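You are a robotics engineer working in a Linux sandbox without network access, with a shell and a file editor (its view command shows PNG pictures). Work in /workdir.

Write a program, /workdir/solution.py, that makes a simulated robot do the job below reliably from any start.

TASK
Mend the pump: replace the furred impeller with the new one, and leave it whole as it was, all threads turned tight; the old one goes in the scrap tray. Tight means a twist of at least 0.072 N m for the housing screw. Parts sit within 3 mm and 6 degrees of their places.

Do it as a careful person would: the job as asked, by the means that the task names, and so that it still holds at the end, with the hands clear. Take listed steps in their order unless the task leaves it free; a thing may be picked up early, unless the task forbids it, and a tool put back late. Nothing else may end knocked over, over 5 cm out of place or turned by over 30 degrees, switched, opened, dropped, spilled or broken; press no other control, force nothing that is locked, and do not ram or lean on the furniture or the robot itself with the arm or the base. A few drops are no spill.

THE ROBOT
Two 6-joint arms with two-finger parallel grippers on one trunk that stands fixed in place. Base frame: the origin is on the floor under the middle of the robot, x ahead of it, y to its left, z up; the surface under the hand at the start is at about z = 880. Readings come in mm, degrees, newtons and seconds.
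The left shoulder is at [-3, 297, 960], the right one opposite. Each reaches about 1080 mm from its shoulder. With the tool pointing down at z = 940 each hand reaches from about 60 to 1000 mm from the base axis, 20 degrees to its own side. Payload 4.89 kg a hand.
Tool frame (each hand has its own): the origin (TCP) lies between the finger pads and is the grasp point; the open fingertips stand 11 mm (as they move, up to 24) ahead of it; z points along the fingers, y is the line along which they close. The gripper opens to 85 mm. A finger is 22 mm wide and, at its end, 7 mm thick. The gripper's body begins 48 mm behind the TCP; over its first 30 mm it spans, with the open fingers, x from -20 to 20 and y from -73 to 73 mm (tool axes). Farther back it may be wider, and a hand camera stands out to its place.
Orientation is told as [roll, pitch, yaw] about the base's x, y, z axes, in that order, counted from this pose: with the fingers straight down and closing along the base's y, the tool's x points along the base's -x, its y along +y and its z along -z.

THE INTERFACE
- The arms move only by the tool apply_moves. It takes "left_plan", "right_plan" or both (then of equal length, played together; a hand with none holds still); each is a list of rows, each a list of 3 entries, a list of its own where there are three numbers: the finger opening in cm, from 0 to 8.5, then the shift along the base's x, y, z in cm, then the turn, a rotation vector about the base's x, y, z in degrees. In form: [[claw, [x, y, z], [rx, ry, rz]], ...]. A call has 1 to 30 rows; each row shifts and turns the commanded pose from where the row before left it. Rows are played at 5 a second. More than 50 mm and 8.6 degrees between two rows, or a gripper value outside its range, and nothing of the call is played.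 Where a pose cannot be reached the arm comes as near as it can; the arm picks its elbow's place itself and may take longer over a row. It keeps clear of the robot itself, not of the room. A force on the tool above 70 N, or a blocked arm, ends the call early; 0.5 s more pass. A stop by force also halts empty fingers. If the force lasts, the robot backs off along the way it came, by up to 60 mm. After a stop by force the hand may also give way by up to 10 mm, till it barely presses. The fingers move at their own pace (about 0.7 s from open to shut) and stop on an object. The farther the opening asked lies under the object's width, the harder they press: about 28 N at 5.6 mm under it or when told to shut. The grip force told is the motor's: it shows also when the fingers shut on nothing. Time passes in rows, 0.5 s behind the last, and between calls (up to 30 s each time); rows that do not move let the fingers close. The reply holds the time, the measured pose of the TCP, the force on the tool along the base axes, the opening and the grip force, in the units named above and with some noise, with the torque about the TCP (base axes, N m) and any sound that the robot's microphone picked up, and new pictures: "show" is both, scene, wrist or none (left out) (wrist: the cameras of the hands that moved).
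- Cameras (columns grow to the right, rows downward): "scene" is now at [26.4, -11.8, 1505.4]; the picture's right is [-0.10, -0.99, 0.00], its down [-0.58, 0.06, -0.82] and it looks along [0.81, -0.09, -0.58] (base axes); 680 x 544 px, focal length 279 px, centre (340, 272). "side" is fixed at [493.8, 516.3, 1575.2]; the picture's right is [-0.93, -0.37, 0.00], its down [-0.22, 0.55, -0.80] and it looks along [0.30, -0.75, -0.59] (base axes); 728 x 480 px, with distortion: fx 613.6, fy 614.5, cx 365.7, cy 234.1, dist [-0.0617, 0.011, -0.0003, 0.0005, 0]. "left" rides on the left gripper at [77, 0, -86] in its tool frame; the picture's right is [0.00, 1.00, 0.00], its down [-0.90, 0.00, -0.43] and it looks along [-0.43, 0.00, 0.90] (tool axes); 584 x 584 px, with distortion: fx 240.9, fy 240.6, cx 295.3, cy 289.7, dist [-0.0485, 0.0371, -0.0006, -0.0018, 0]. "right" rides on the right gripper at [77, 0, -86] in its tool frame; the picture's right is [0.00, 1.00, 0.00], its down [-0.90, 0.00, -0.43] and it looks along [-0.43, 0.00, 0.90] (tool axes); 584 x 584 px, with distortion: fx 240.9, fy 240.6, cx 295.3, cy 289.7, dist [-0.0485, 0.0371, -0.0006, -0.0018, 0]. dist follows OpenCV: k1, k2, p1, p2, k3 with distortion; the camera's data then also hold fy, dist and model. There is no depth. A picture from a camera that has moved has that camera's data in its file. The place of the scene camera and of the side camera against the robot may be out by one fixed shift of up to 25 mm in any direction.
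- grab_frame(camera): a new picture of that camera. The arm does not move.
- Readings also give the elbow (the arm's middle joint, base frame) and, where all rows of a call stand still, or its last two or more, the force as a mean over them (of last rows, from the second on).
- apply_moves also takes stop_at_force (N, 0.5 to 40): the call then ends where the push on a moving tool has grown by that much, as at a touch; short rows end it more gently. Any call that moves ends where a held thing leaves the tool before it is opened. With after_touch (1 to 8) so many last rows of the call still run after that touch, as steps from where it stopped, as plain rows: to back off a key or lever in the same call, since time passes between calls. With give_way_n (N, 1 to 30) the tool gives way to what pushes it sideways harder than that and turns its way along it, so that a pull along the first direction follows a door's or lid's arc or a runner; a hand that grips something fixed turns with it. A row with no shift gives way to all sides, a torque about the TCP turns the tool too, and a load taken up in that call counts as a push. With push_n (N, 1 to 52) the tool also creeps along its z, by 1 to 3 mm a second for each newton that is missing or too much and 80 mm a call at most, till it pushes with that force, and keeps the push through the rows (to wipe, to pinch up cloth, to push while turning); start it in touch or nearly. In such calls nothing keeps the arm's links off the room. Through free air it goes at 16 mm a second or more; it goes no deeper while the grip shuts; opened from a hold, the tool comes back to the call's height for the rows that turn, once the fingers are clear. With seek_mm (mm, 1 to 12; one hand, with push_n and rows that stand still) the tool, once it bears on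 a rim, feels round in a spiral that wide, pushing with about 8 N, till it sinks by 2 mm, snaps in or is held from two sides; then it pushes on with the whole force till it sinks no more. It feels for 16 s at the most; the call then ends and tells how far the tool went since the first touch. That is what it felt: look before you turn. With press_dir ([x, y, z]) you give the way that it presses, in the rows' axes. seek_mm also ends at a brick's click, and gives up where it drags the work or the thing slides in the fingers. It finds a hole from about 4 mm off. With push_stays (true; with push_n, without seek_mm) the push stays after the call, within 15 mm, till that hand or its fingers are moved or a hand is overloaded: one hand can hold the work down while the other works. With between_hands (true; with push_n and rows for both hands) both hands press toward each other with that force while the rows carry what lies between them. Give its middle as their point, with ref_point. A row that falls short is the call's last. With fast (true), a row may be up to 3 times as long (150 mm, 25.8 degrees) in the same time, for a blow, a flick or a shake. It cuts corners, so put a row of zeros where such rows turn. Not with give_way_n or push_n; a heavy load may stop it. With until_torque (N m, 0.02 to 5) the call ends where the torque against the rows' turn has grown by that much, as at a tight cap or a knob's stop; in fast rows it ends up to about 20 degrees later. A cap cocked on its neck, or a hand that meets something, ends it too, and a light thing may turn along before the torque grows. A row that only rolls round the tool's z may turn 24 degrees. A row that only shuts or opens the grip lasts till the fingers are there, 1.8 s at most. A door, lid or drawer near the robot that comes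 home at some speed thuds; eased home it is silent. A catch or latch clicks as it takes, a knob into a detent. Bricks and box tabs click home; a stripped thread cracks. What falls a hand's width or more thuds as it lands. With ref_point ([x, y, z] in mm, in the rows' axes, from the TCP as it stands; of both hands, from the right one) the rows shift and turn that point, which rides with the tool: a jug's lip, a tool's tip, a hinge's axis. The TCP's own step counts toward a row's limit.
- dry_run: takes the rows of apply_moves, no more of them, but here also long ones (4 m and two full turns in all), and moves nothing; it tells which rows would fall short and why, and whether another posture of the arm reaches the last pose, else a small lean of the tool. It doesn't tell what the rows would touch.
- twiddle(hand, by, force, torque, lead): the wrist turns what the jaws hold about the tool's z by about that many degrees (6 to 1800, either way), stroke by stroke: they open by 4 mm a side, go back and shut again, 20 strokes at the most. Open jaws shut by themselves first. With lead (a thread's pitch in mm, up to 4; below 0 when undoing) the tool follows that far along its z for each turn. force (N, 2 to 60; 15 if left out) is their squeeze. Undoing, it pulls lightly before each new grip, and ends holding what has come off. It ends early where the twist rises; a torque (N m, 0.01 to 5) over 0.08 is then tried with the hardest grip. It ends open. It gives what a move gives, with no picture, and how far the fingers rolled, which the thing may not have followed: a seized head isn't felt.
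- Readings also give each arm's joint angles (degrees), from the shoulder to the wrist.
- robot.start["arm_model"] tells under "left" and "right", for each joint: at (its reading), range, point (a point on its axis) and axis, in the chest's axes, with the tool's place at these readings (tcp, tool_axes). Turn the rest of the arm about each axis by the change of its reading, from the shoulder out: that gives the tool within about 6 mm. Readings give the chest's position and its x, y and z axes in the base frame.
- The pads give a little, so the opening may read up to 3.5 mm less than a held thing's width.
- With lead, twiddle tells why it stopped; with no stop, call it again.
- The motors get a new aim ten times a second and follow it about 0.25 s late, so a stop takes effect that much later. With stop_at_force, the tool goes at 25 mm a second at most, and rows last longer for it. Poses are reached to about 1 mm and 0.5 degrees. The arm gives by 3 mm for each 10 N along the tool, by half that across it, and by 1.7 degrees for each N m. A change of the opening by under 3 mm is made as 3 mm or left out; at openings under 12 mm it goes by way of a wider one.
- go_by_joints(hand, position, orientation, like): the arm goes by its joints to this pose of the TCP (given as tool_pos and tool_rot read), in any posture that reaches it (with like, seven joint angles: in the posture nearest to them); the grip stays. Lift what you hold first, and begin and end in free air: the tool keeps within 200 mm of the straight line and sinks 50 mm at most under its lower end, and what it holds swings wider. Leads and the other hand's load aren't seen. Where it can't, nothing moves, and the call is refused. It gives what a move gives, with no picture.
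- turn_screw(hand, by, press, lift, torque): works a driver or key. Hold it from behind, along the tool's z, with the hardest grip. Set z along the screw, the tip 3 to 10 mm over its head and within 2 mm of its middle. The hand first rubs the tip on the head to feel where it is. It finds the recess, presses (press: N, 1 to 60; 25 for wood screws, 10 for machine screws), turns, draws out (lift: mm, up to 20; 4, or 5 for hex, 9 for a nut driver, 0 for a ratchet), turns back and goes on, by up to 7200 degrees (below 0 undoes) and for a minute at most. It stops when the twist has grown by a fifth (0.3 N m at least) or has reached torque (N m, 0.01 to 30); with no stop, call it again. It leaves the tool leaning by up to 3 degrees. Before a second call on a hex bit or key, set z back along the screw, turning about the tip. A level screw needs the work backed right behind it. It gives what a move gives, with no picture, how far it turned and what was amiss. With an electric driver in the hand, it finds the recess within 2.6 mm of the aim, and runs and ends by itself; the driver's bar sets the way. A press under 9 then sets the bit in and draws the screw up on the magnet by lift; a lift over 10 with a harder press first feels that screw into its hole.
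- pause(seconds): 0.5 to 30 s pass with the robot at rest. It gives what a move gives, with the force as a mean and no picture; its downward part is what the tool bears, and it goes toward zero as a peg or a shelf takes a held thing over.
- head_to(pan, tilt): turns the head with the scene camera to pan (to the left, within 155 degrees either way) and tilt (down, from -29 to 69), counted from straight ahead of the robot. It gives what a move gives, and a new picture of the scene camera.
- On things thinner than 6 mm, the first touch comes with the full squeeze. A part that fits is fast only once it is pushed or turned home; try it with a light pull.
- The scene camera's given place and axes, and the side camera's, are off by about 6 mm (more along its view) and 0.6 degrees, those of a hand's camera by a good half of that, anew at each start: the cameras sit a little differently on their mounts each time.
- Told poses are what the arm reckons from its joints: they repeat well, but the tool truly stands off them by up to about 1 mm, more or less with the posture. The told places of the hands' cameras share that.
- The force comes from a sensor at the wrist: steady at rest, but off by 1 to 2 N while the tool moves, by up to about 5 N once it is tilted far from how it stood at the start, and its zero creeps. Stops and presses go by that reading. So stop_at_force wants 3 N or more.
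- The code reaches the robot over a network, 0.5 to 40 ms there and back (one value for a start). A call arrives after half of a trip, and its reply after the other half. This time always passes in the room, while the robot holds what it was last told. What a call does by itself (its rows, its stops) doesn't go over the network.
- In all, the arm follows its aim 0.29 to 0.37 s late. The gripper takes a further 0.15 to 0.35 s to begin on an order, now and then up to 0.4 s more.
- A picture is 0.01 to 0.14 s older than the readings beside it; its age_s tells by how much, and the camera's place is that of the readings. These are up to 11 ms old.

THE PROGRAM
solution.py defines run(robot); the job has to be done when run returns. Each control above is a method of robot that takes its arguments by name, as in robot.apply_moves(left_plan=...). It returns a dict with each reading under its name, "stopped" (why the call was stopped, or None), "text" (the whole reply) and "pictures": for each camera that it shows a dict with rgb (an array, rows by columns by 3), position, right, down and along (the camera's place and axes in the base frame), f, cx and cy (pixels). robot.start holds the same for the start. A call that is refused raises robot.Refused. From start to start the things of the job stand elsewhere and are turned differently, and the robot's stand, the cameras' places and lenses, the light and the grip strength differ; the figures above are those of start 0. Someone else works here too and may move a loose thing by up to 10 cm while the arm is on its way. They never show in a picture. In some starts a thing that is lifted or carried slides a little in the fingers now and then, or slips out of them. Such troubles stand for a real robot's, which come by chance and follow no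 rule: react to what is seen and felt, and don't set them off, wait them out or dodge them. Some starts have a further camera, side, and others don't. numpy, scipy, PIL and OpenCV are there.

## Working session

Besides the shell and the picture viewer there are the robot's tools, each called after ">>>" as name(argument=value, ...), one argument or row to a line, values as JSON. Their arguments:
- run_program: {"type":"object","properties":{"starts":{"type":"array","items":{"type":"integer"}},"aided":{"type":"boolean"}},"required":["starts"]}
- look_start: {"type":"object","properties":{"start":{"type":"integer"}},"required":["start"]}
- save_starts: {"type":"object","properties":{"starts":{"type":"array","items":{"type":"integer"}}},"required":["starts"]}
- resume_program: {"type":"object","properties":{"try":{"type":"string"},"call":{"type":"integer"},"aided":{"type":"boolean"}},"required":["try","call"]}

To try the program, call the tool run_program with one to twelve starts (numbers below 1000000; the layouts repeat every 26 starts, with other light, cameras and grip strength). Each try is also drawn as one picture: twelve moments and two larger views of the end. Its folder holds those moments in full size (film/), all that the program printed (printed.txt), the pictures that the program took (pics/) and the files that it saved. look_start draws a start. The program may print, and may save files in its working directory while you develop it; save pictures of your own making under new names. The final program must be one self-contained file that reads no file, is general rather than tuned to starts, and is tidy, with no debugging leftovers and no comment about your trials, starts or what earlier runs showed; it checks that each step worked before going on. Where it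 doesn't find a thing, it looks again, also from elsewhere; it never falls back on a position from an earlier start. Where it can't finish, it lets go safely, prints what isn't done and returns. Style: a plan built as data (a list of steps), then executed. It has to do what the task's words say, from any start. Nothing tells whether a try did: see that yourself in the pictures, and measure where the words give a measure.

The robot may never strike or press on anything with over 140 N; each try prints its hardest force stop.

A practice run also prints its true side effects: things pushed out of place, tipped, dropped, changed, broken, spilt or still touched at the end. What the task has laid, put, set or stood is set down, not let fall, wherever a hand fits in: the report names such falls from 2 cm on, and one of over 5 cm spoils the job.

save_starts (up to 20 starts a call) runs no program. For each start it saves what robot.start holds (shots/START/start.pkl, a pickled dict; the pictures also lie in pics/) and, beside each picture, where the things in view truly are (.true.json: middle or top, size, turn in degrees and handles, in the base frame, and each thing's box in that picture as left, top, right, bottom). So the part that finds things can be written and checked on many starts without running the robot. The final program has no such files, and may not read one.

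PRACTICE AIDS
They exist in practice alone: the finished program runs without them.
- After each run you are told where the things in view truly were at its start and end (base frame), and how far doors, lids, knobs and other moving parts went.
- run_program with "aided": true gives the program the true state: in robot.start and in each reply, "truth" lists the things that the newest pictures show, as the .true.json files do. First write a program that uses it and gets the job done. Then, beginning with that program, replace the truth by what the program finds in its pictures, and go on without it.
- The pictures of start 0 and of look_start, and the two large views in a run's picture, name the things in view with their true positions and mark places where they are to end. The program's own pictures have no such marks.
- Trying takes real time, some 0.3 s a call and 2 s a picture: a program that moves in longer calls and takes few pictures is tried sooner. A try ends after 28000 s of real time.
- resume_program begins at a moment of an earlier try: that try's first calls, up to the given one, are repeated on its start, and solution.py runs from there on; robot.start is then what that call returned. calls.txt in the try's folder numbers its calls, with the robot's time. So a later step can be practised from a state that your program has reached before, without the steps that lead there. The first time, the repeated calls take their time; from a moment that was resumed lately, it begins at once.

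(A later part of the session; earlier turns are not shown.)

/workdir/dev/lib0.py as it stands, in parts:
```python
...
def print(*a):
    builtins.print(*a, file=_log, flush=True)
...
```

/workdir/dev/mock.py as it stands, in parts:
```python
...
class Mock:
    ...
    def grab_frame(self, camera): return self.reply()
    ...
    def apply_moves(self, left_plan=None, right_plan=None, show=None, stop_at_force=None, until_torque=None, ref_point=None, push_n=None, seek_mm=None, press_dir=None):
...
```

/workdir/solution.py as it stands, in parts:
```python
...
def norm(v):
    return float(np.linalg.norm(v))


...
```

View /tmp/a.png

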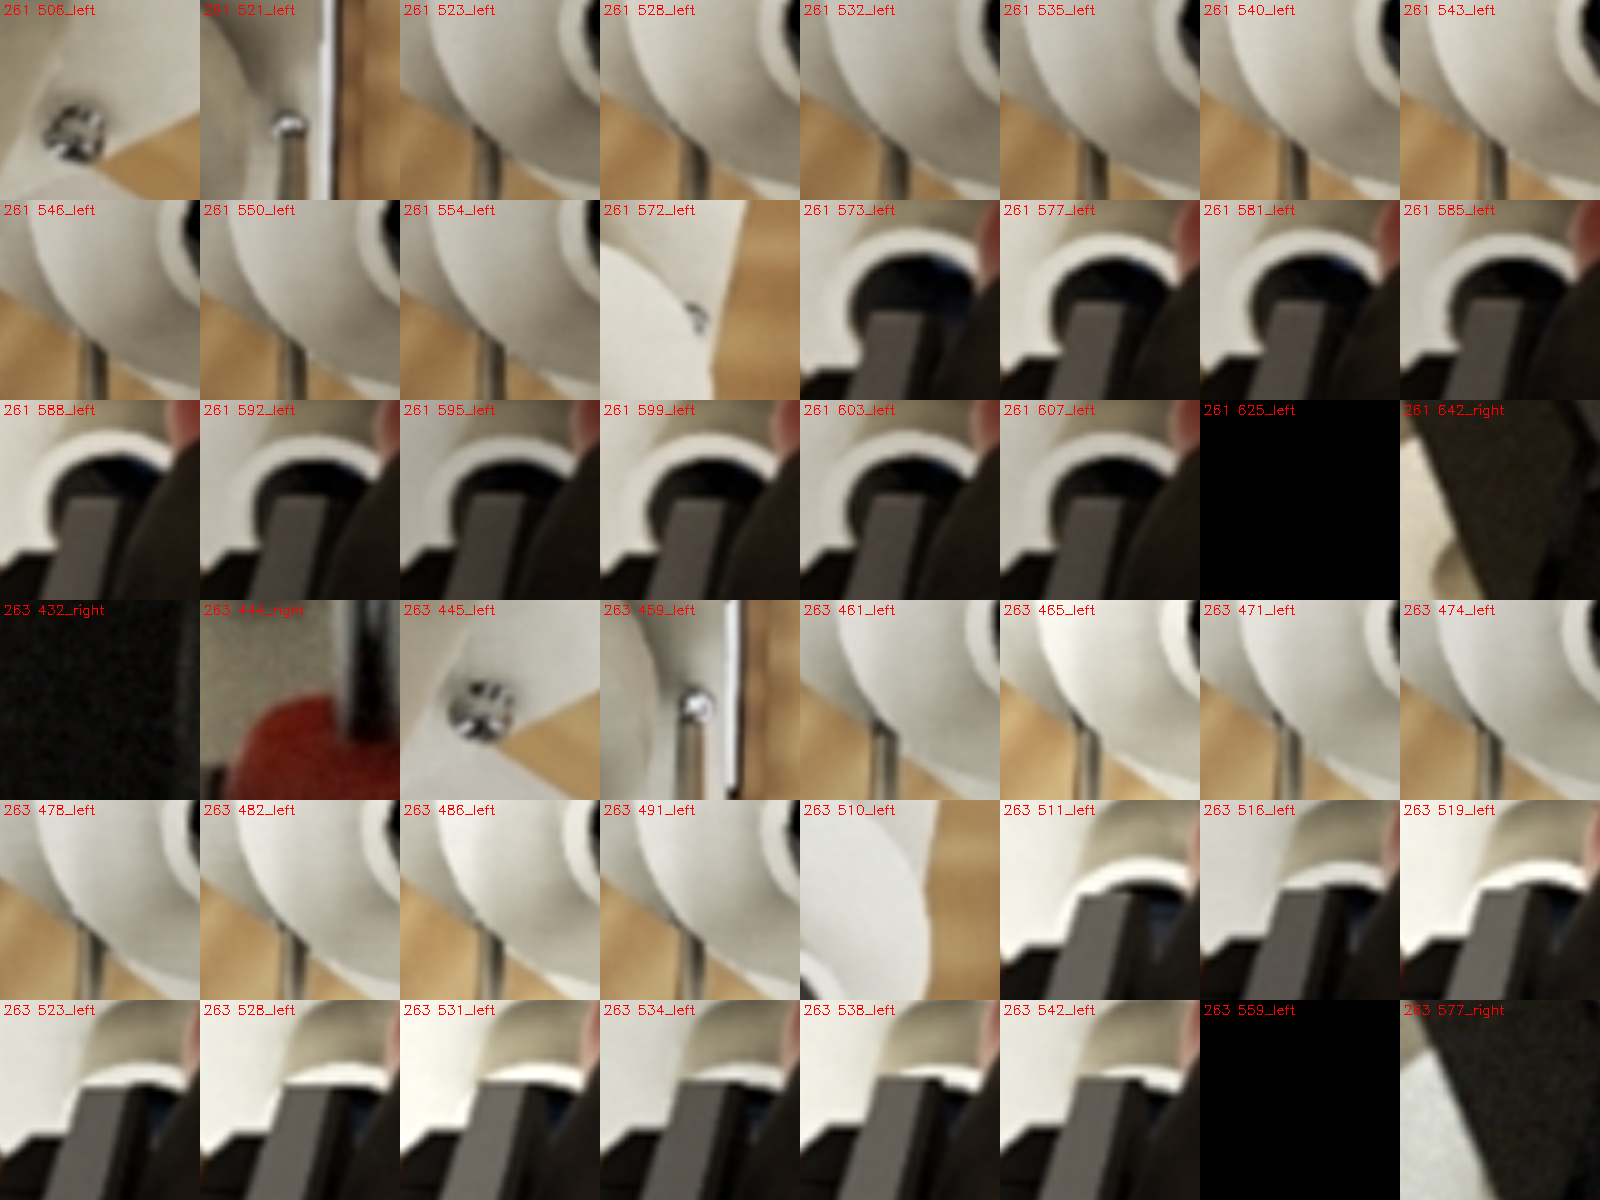

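View /workdir/runs/068_start261/film.png

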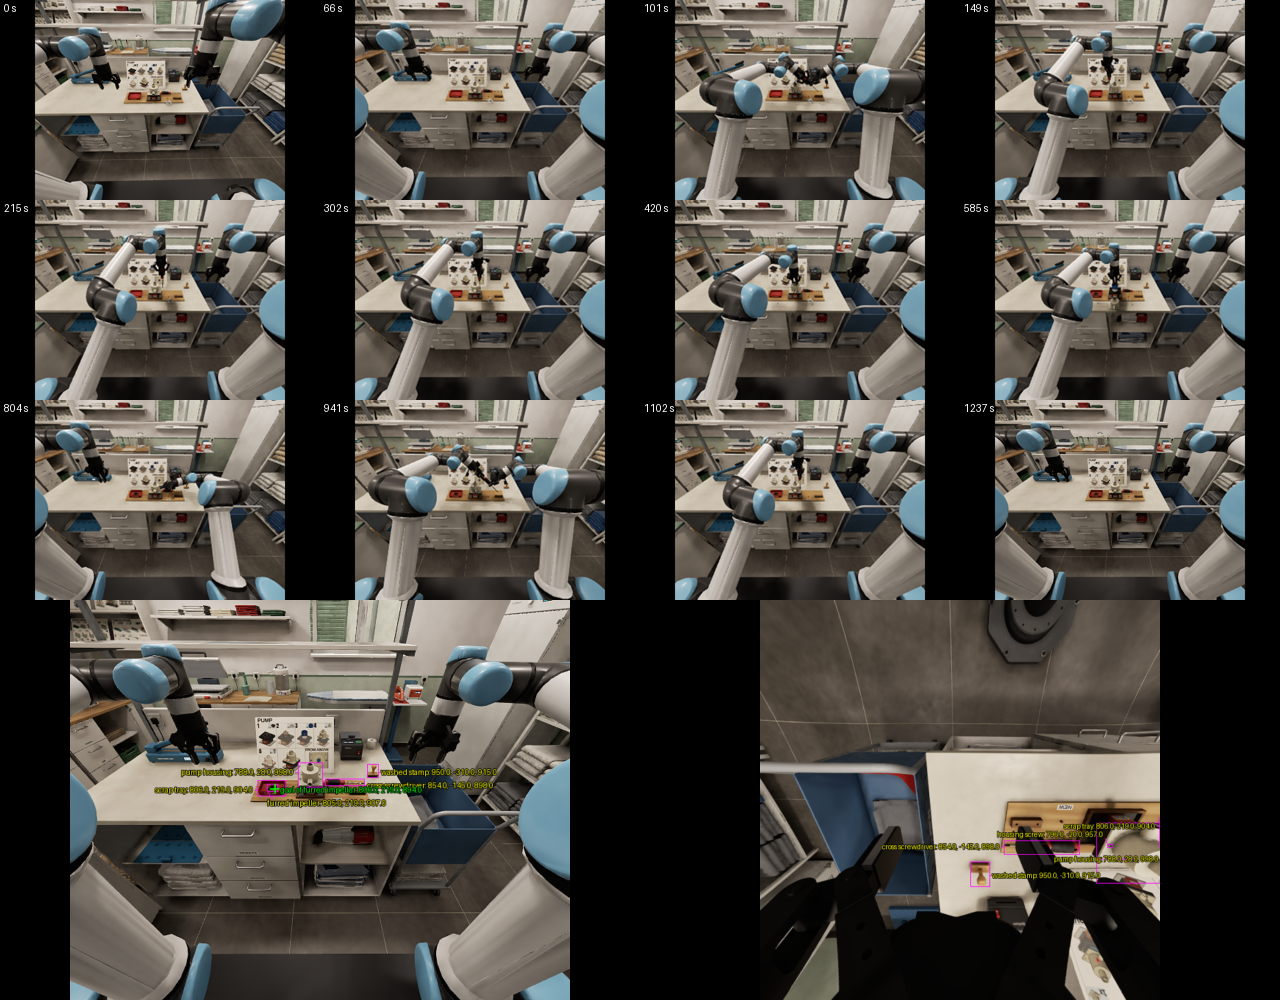

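```bash
cd /workdir && cmp solution.py solution_068.py && cp solution.py solution_final.py && cat > dev/look_only.py <<'EOF'
import numpy as np
def run(robot):
    r = robot.grab_frame(camera="scene")
    pump = [t for t in r["truth"] if "pump housing" in str(t)] if isinstance(r["truth"], list) else r["truth"]
    print(pump)
    p = np.array(robot.start["left_tool_pos"], float)
    print(p, robot.start["left_tool_rot"])
    goal = np.array([770.0, 170.0, max(1100.0, 0)])
    for aim in (np.array([goal[0], goal[1], max(p[2], goal[2])]), goal):
        d = aim - p
        n = max(1, int(np.ceil(np.linalg.norm(d) / 30)))
        r = robot.apply_moves(left_plan=[[8.5, list(d / n / 10), [0, 0, 0]]] * n, show="wrist")
        p = np.array(r["left_tool_pos"], float)
        print(p, r["stopped"])
        print([t for t in r["truth"] if "screw" in str(t)] if isinstance(r["truth"], list) else r["truth"])
EOF
cp dev/look_only.py solution.py
```

```text
(no output)
```

>>> resume_program(
  try="068_start263",
  call=524,
  aided=true,
)

```text
start 263: the program ran to its end; ended at 1107 s after 3 calls; force stops 0; side effects: none; picture: runs/069_start263/film.png
truly, at the start (base frame, mm): new impeller middle [679.0, -21.0, 903.0], turned 174.0 degrees; pump housing middle [736.0, 80.0, 998.0], turned -90.0 degrees; housing screw middle [745.0, 32.0, 957.0], turned -90.0 degrees; drainpump scrap top [755.0, 270.0, 894.0], turned -90.0 degrees; scrap tray middle [755.0, 270.0, 904.0], turned -90.0 degrees; pump motor middle [745.0, 80.0, 934.0], turned -90.0 degrees; drain pump job board middle [755.0, 80.0, 893.0], turned -90.0 degrees
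truly, at the end (base frame, mm): new impeller middle [745.0, 79.0, 969.0], turned -152.0 degrees; strainer middle [745.0, 79.0, 981.0], turned -90.0 degrees; pump housing middle [736.0, 79.0, 998.0], turned -90.0 degrees; housing screw middle [745.0, 127.0, 957.0], turned 95.0 degrees; housing screw middle [745.0, 31.0, 957.0], turned 114.0 degrees; furred impeller middle [756.0, 270.0, 907.0], turned -61.0 degrees; drainpump scrap top [755.0, 270.0, 894.0], turned -90.0 degrees; pump motor middle [745.0, 79.0, 934.0], turned -90.0 degrees; scrap tray middle [755.0, 270.0, 904.0], turned -90.0 degrees; drain pump job board middle [755.0, 80.0, 893.0], turned -90.0 degrees; drain pump leaflet middle [1011.0, 180.0, 1013.0], turned -83.0 degrees; cross screwdriver middle [806.0, -96.0, 905.0], turned -91.0 degrees; washed stamp middle [900.0, -260.0, 915.0], turned -90.0 degrees
truly, parts that move: ticket printer power switch turns from 0 (shut) to 24 (open) degrees: -0 at the start, -0 to -0 on the way, -0 at the end; ticket printer print key slides from 0 (shut) to 3 (open) mm: -0 at the start, -0 to -0 on the way, -0 at the end; ticket printer lid turns from 0 (shut) to 95 (open) degrees: -0 at the start, -0 to -0 on the way, -0 at the end; tickets drawer slides from 0 (shut) to 390 (open) mm: 0 at the start, 0 to 0 on the way, 0 at the end
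[{'name': 'pump housing', 'centre': [736.0, 79.0, 998.0], 'size': [112.0, 118.0, 84.0], 'yaw': -90.0, 'tilt': 0, 'foot_top_z': [956.0, 1040.0]}]
[ 610.   369.5 1169.3] [0.0, -0.3, -0.2]
[ 770.   170.6 1170. ] None
[{'name': 'housing screw', 'centre': [745.0, 127.0, 957.0], 'size': [9.0, 9.0, 16.0], 'yaw': 95.0, 'tilt': 0, 'foot_top_z': [949.0, 965.0]}, {'name': 'housing screw', 'centre': [745.0, 31.0, 957.0], 'size': [9.0, 9.0, 16.0], 'yaw': 114.0, 'tilt': 0, 'foot_top_z': [949.0, 965.0]}, {'name': 'cross screwdriver', 'centre': [806.0, -96.0, 905.0], 'size': [204.0, 34.0, 31.0], 'yaw': -91.0, 'tilt': 0, 'foot_top_z': [890.0, 921.0], 'handles': [[807.0, -39.0, 905.0]]}]
[ 769.8  169.6 1100.4] None
[{'name': 'housing screw', 'centre': [745.0, 127.0, 957.0], 'size': [9.0, 9.0, 16.0], 'yaw': 95.0, 'tilt': 0, 'foot_top_z': [949.0, 965.0]}, {'name': 'housing screw', 'centre': [745.0, 31.0, 957.0], 'size': [9.0, 9.0, 16.0], 'yaw': 114.0, 'tilt': 0, 'foot_top_z': [949.0, 965.0]}, {'name': 'cross screwdriver', 'centre': [806.0, -96.0, 905.0], 'size': [204.0, 34.0, 31.0], 'yaw': -91.0, 'tilt': 0, 'foot_top_z': [890.0, 921.0], 'handles': [[807.0, -39.0, 905.0]]}]
```

>>> resume_program(
  try="068_start261",
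  call=588,
  aided=true,
)

```text
start 261: the program ran to its end; ended at 1240 s after 3 calls; force stops 0; side effects: none; picture: runs/070_start261/film.png
truly, at the start (base frame, mm): new impeller middle [710.0, -114.0, 901.0], turned -84.0 degrees; pump housing middle [786.0, 30.0, 998.0], turned -90.0 degrees; housing screw middle [795.0, -18.0, 957.0], turned -90.0 degrees; drainpump scrap top [805.0, 220.0, 894.0], turned -90.0 degrees; scrap tray middle [805.0, 220.0, 904.0], turned -90.0 degrees; pump motor middle [795.0, 30.0, 934.0], turned -90.0 degrees
truly, at the end (base frame, mm): new impeller middle [796.0, 29.0, 969.0], turned -90.0 degrees; pump housing middle [788.0, 28.0, 998.0], turned -90.0 degrees; housing screw middle [796.0, 76.0, 957.0], turned 90.0 degrees; housing screw middle [796.0, -20.0, 957.0], turned -128.0 degrees; furred impeller middle [805.0, 219.0, 907.0], turned -61.0 degrees; drainpump scrap top [806.0, 219.0, 894.0], turned -90.0 degrees; scrap tray middle [806.0, 219.0, 904.0], turned -90.0 degrees; pump motor middle [796.0, 28.0, 934.0], turned -90.0 degrees; drain pump job board middle [806.0, 29.0, 893.0], turned -90.0 degrees; drain pump leaflet middle [1058.0, 117.0, 1013.0], turned -88.0 degrees; cross screwdriver middle [854.0, -145.0, 898.0], turned -88.0 degrees; washed stamp middle [950.0, -310.0, 915.0], turned -90.0 degrees; tickets drawer middle [804.0, 350.0, 698.0], slid to 0.0 (shut 0.0, open 390.0)
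truly, parts that move: ticket printer power switch turns from 0 (shut) to 24 (open) degrees: -0 at the start, -0 to -0 on the way, -0 at the end; ticket printer print key slides from 0 (shut) to 3 (open) mm: -0 at the start, -0 to -0 on the way, -0 at the end; ticket printer lid turns from 0 (shut) to 95 (open) degrees: -0 at the start, -0 to -0 on the way, -0 at the end; tickets drawer slides from 0 (shut) to 390 (open) mm: 0 at the start, 0 to 0 on the way, 0 at the end
[{'name': 'pump housing', 'centre': [788.0, 28.0, 998.0], 'size': [112.0, 118.0, 84.0], 'yaw': -90.0, 'tilt': 0, 'foot_top_z': [956.0, 1040.0]}]
[ 610.2  369.2 1170.3] [0.3, 0.0, 0.0]
[ 770.1  170.1 1170. ] None
[{'name': 'housing screw', 'centre': [796.0, 76.0, 957.0], 'size': [9.0, 9.0, 16.0], 'yaw': 90.0, 'tilt': 0, 'foot_top_z': [949.0, 965.0]}, {'name': 'housing screw', 'centre': [796.0, -20.0, 957.0], 'size': [9.0, 9.0, 16.0], 'yaw': -128.0, 'tilt': 0, 'foot_top_z': [949.0, 965.0]}, {'name': 'cross screwdriver', 'centre': [854.0, -145.0, 898.0], 'size': [204.0, 34.0, 31.0], 'yaw': -88.0, 'tilt': 157, 'foot_top_z': [866.0, 930.0], 'handles': [[852.0, -89.0, 905.0]]}]
[ 770.1  170.2 1099.5] None
[{'name': 'housing screw', 'centre': [796.0, 76.0, 957.0], 'size': [9.0, 9.0, 16.0], 'yaw': 90.0, 'tilt': 0, 'foot_top_z': [949.0, 965.0]}, {'name': 'housing screw', 'centre': [796.0, -20.0, 957.0], 'size': [9.0, 9.0, 16.0], 'yaw': -128.0, 'tilt': 0, 'foot_top_z': [949.0, 965.0]}, {'name': 'cross screwdriver', 'centre': [854.0, -145.0, 898.0], 'size': [204.0, 34.0, 31.0], 'yaw': -88.0, 'tilt': 157, 'foot_top_z': [866.0, 930.0], 'handles': [[852.0, -89.0, 905.0]]}]
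```

```bash
cd /workdir && cp solution_final.py solution.py && cmp solution.py runs/068_start263/solution.py && echo "identical to the file that was run" && python3 -m py_compile solution.py && wc -l solution.py && grep -nE "truth|open\(|imwrite|pickle|np\.load|\.save\(" solution.py; head -30 solution.py; for s in 260 261 262 263 264 265 266 267 268 269 270 271; do echo "-- $s: $(tr '\n' '|' < runs/068_start$s/printed.txt | cut -c1-260)"; done
```

```text
identical to the file that was run
2120 solution.py
"""Replace the furred impeller of a drain pump.

The job is a list of steps (Job.plan) that execute() works through: undo and take out the two screws, lift off
the housing and the strainer, scrap the old impeller, fit the new one, put the rest back and tighten the screws.
Things are found by fitting the edges of their shapes to the cameras' pictures, and are set down by feel.
A step that does not work out raises Trouble; the hands then draw clear, and the step is tried afresh.
"""
import math
from collections import Counter, namedtuple
from contextlib import contextmanager
from functools import partial
from itertools import product

import cv2
import numpy as np
from scipy.spatial.transform import Rotation

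# ---------------------------------------------------------------------------
# Geometry (mm and degrees throughout)
# ---------------------------------------------------------------------------

X, Y, Z = np.eye(3)
FLAT = X + Y  # keeps the level part of a vector
DOWN = np.diag([-1.0, 1.0, -1.0])  # the tool's axes at orientation [0, 0, 0]


class Trouble(Exception):
    """A step did not work out."""


-- 260: Done: the pump has its new impeller and both screws are tight.|
-- 261: Trying to tighten the left screw: the screwdriver has slipped out of the right hand.|Done: the pump has its new impeller and both screws are tight.|
-- 262: Done: the pump has its new impeller and both screws are tight.|
-- 263: Done: the pump has its new impeller and both screws are tight.|
-- 264: Done: the pump has its new impeller and both screws are tight.|
-- 265: Trying to tighten the left screw: the screwdriver has slipped out of the right hand.|Done: the pump has its new impeller and both screws are tight.|
-- 266: Done: the pump has its new impeller and both screws are tight.|
-- 267: Trying to undo the left screw: the screwdriver has slipped out of the right hand.|Done: the pump has its new impeller and both screws are tight.|
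-- 268: Done: the pump has its new impeller and both screws are tight.|
-- 269: Trying to undo the left screw: the screwdriver has slipped out of the right hand.|Done: the pump has its new impeller and both screws are tight.|
-- 270: Done: the pump has its new impeller and both screws are tight.|
-- 271: Done: the pump has its new impeller and both screws are tight.|
```

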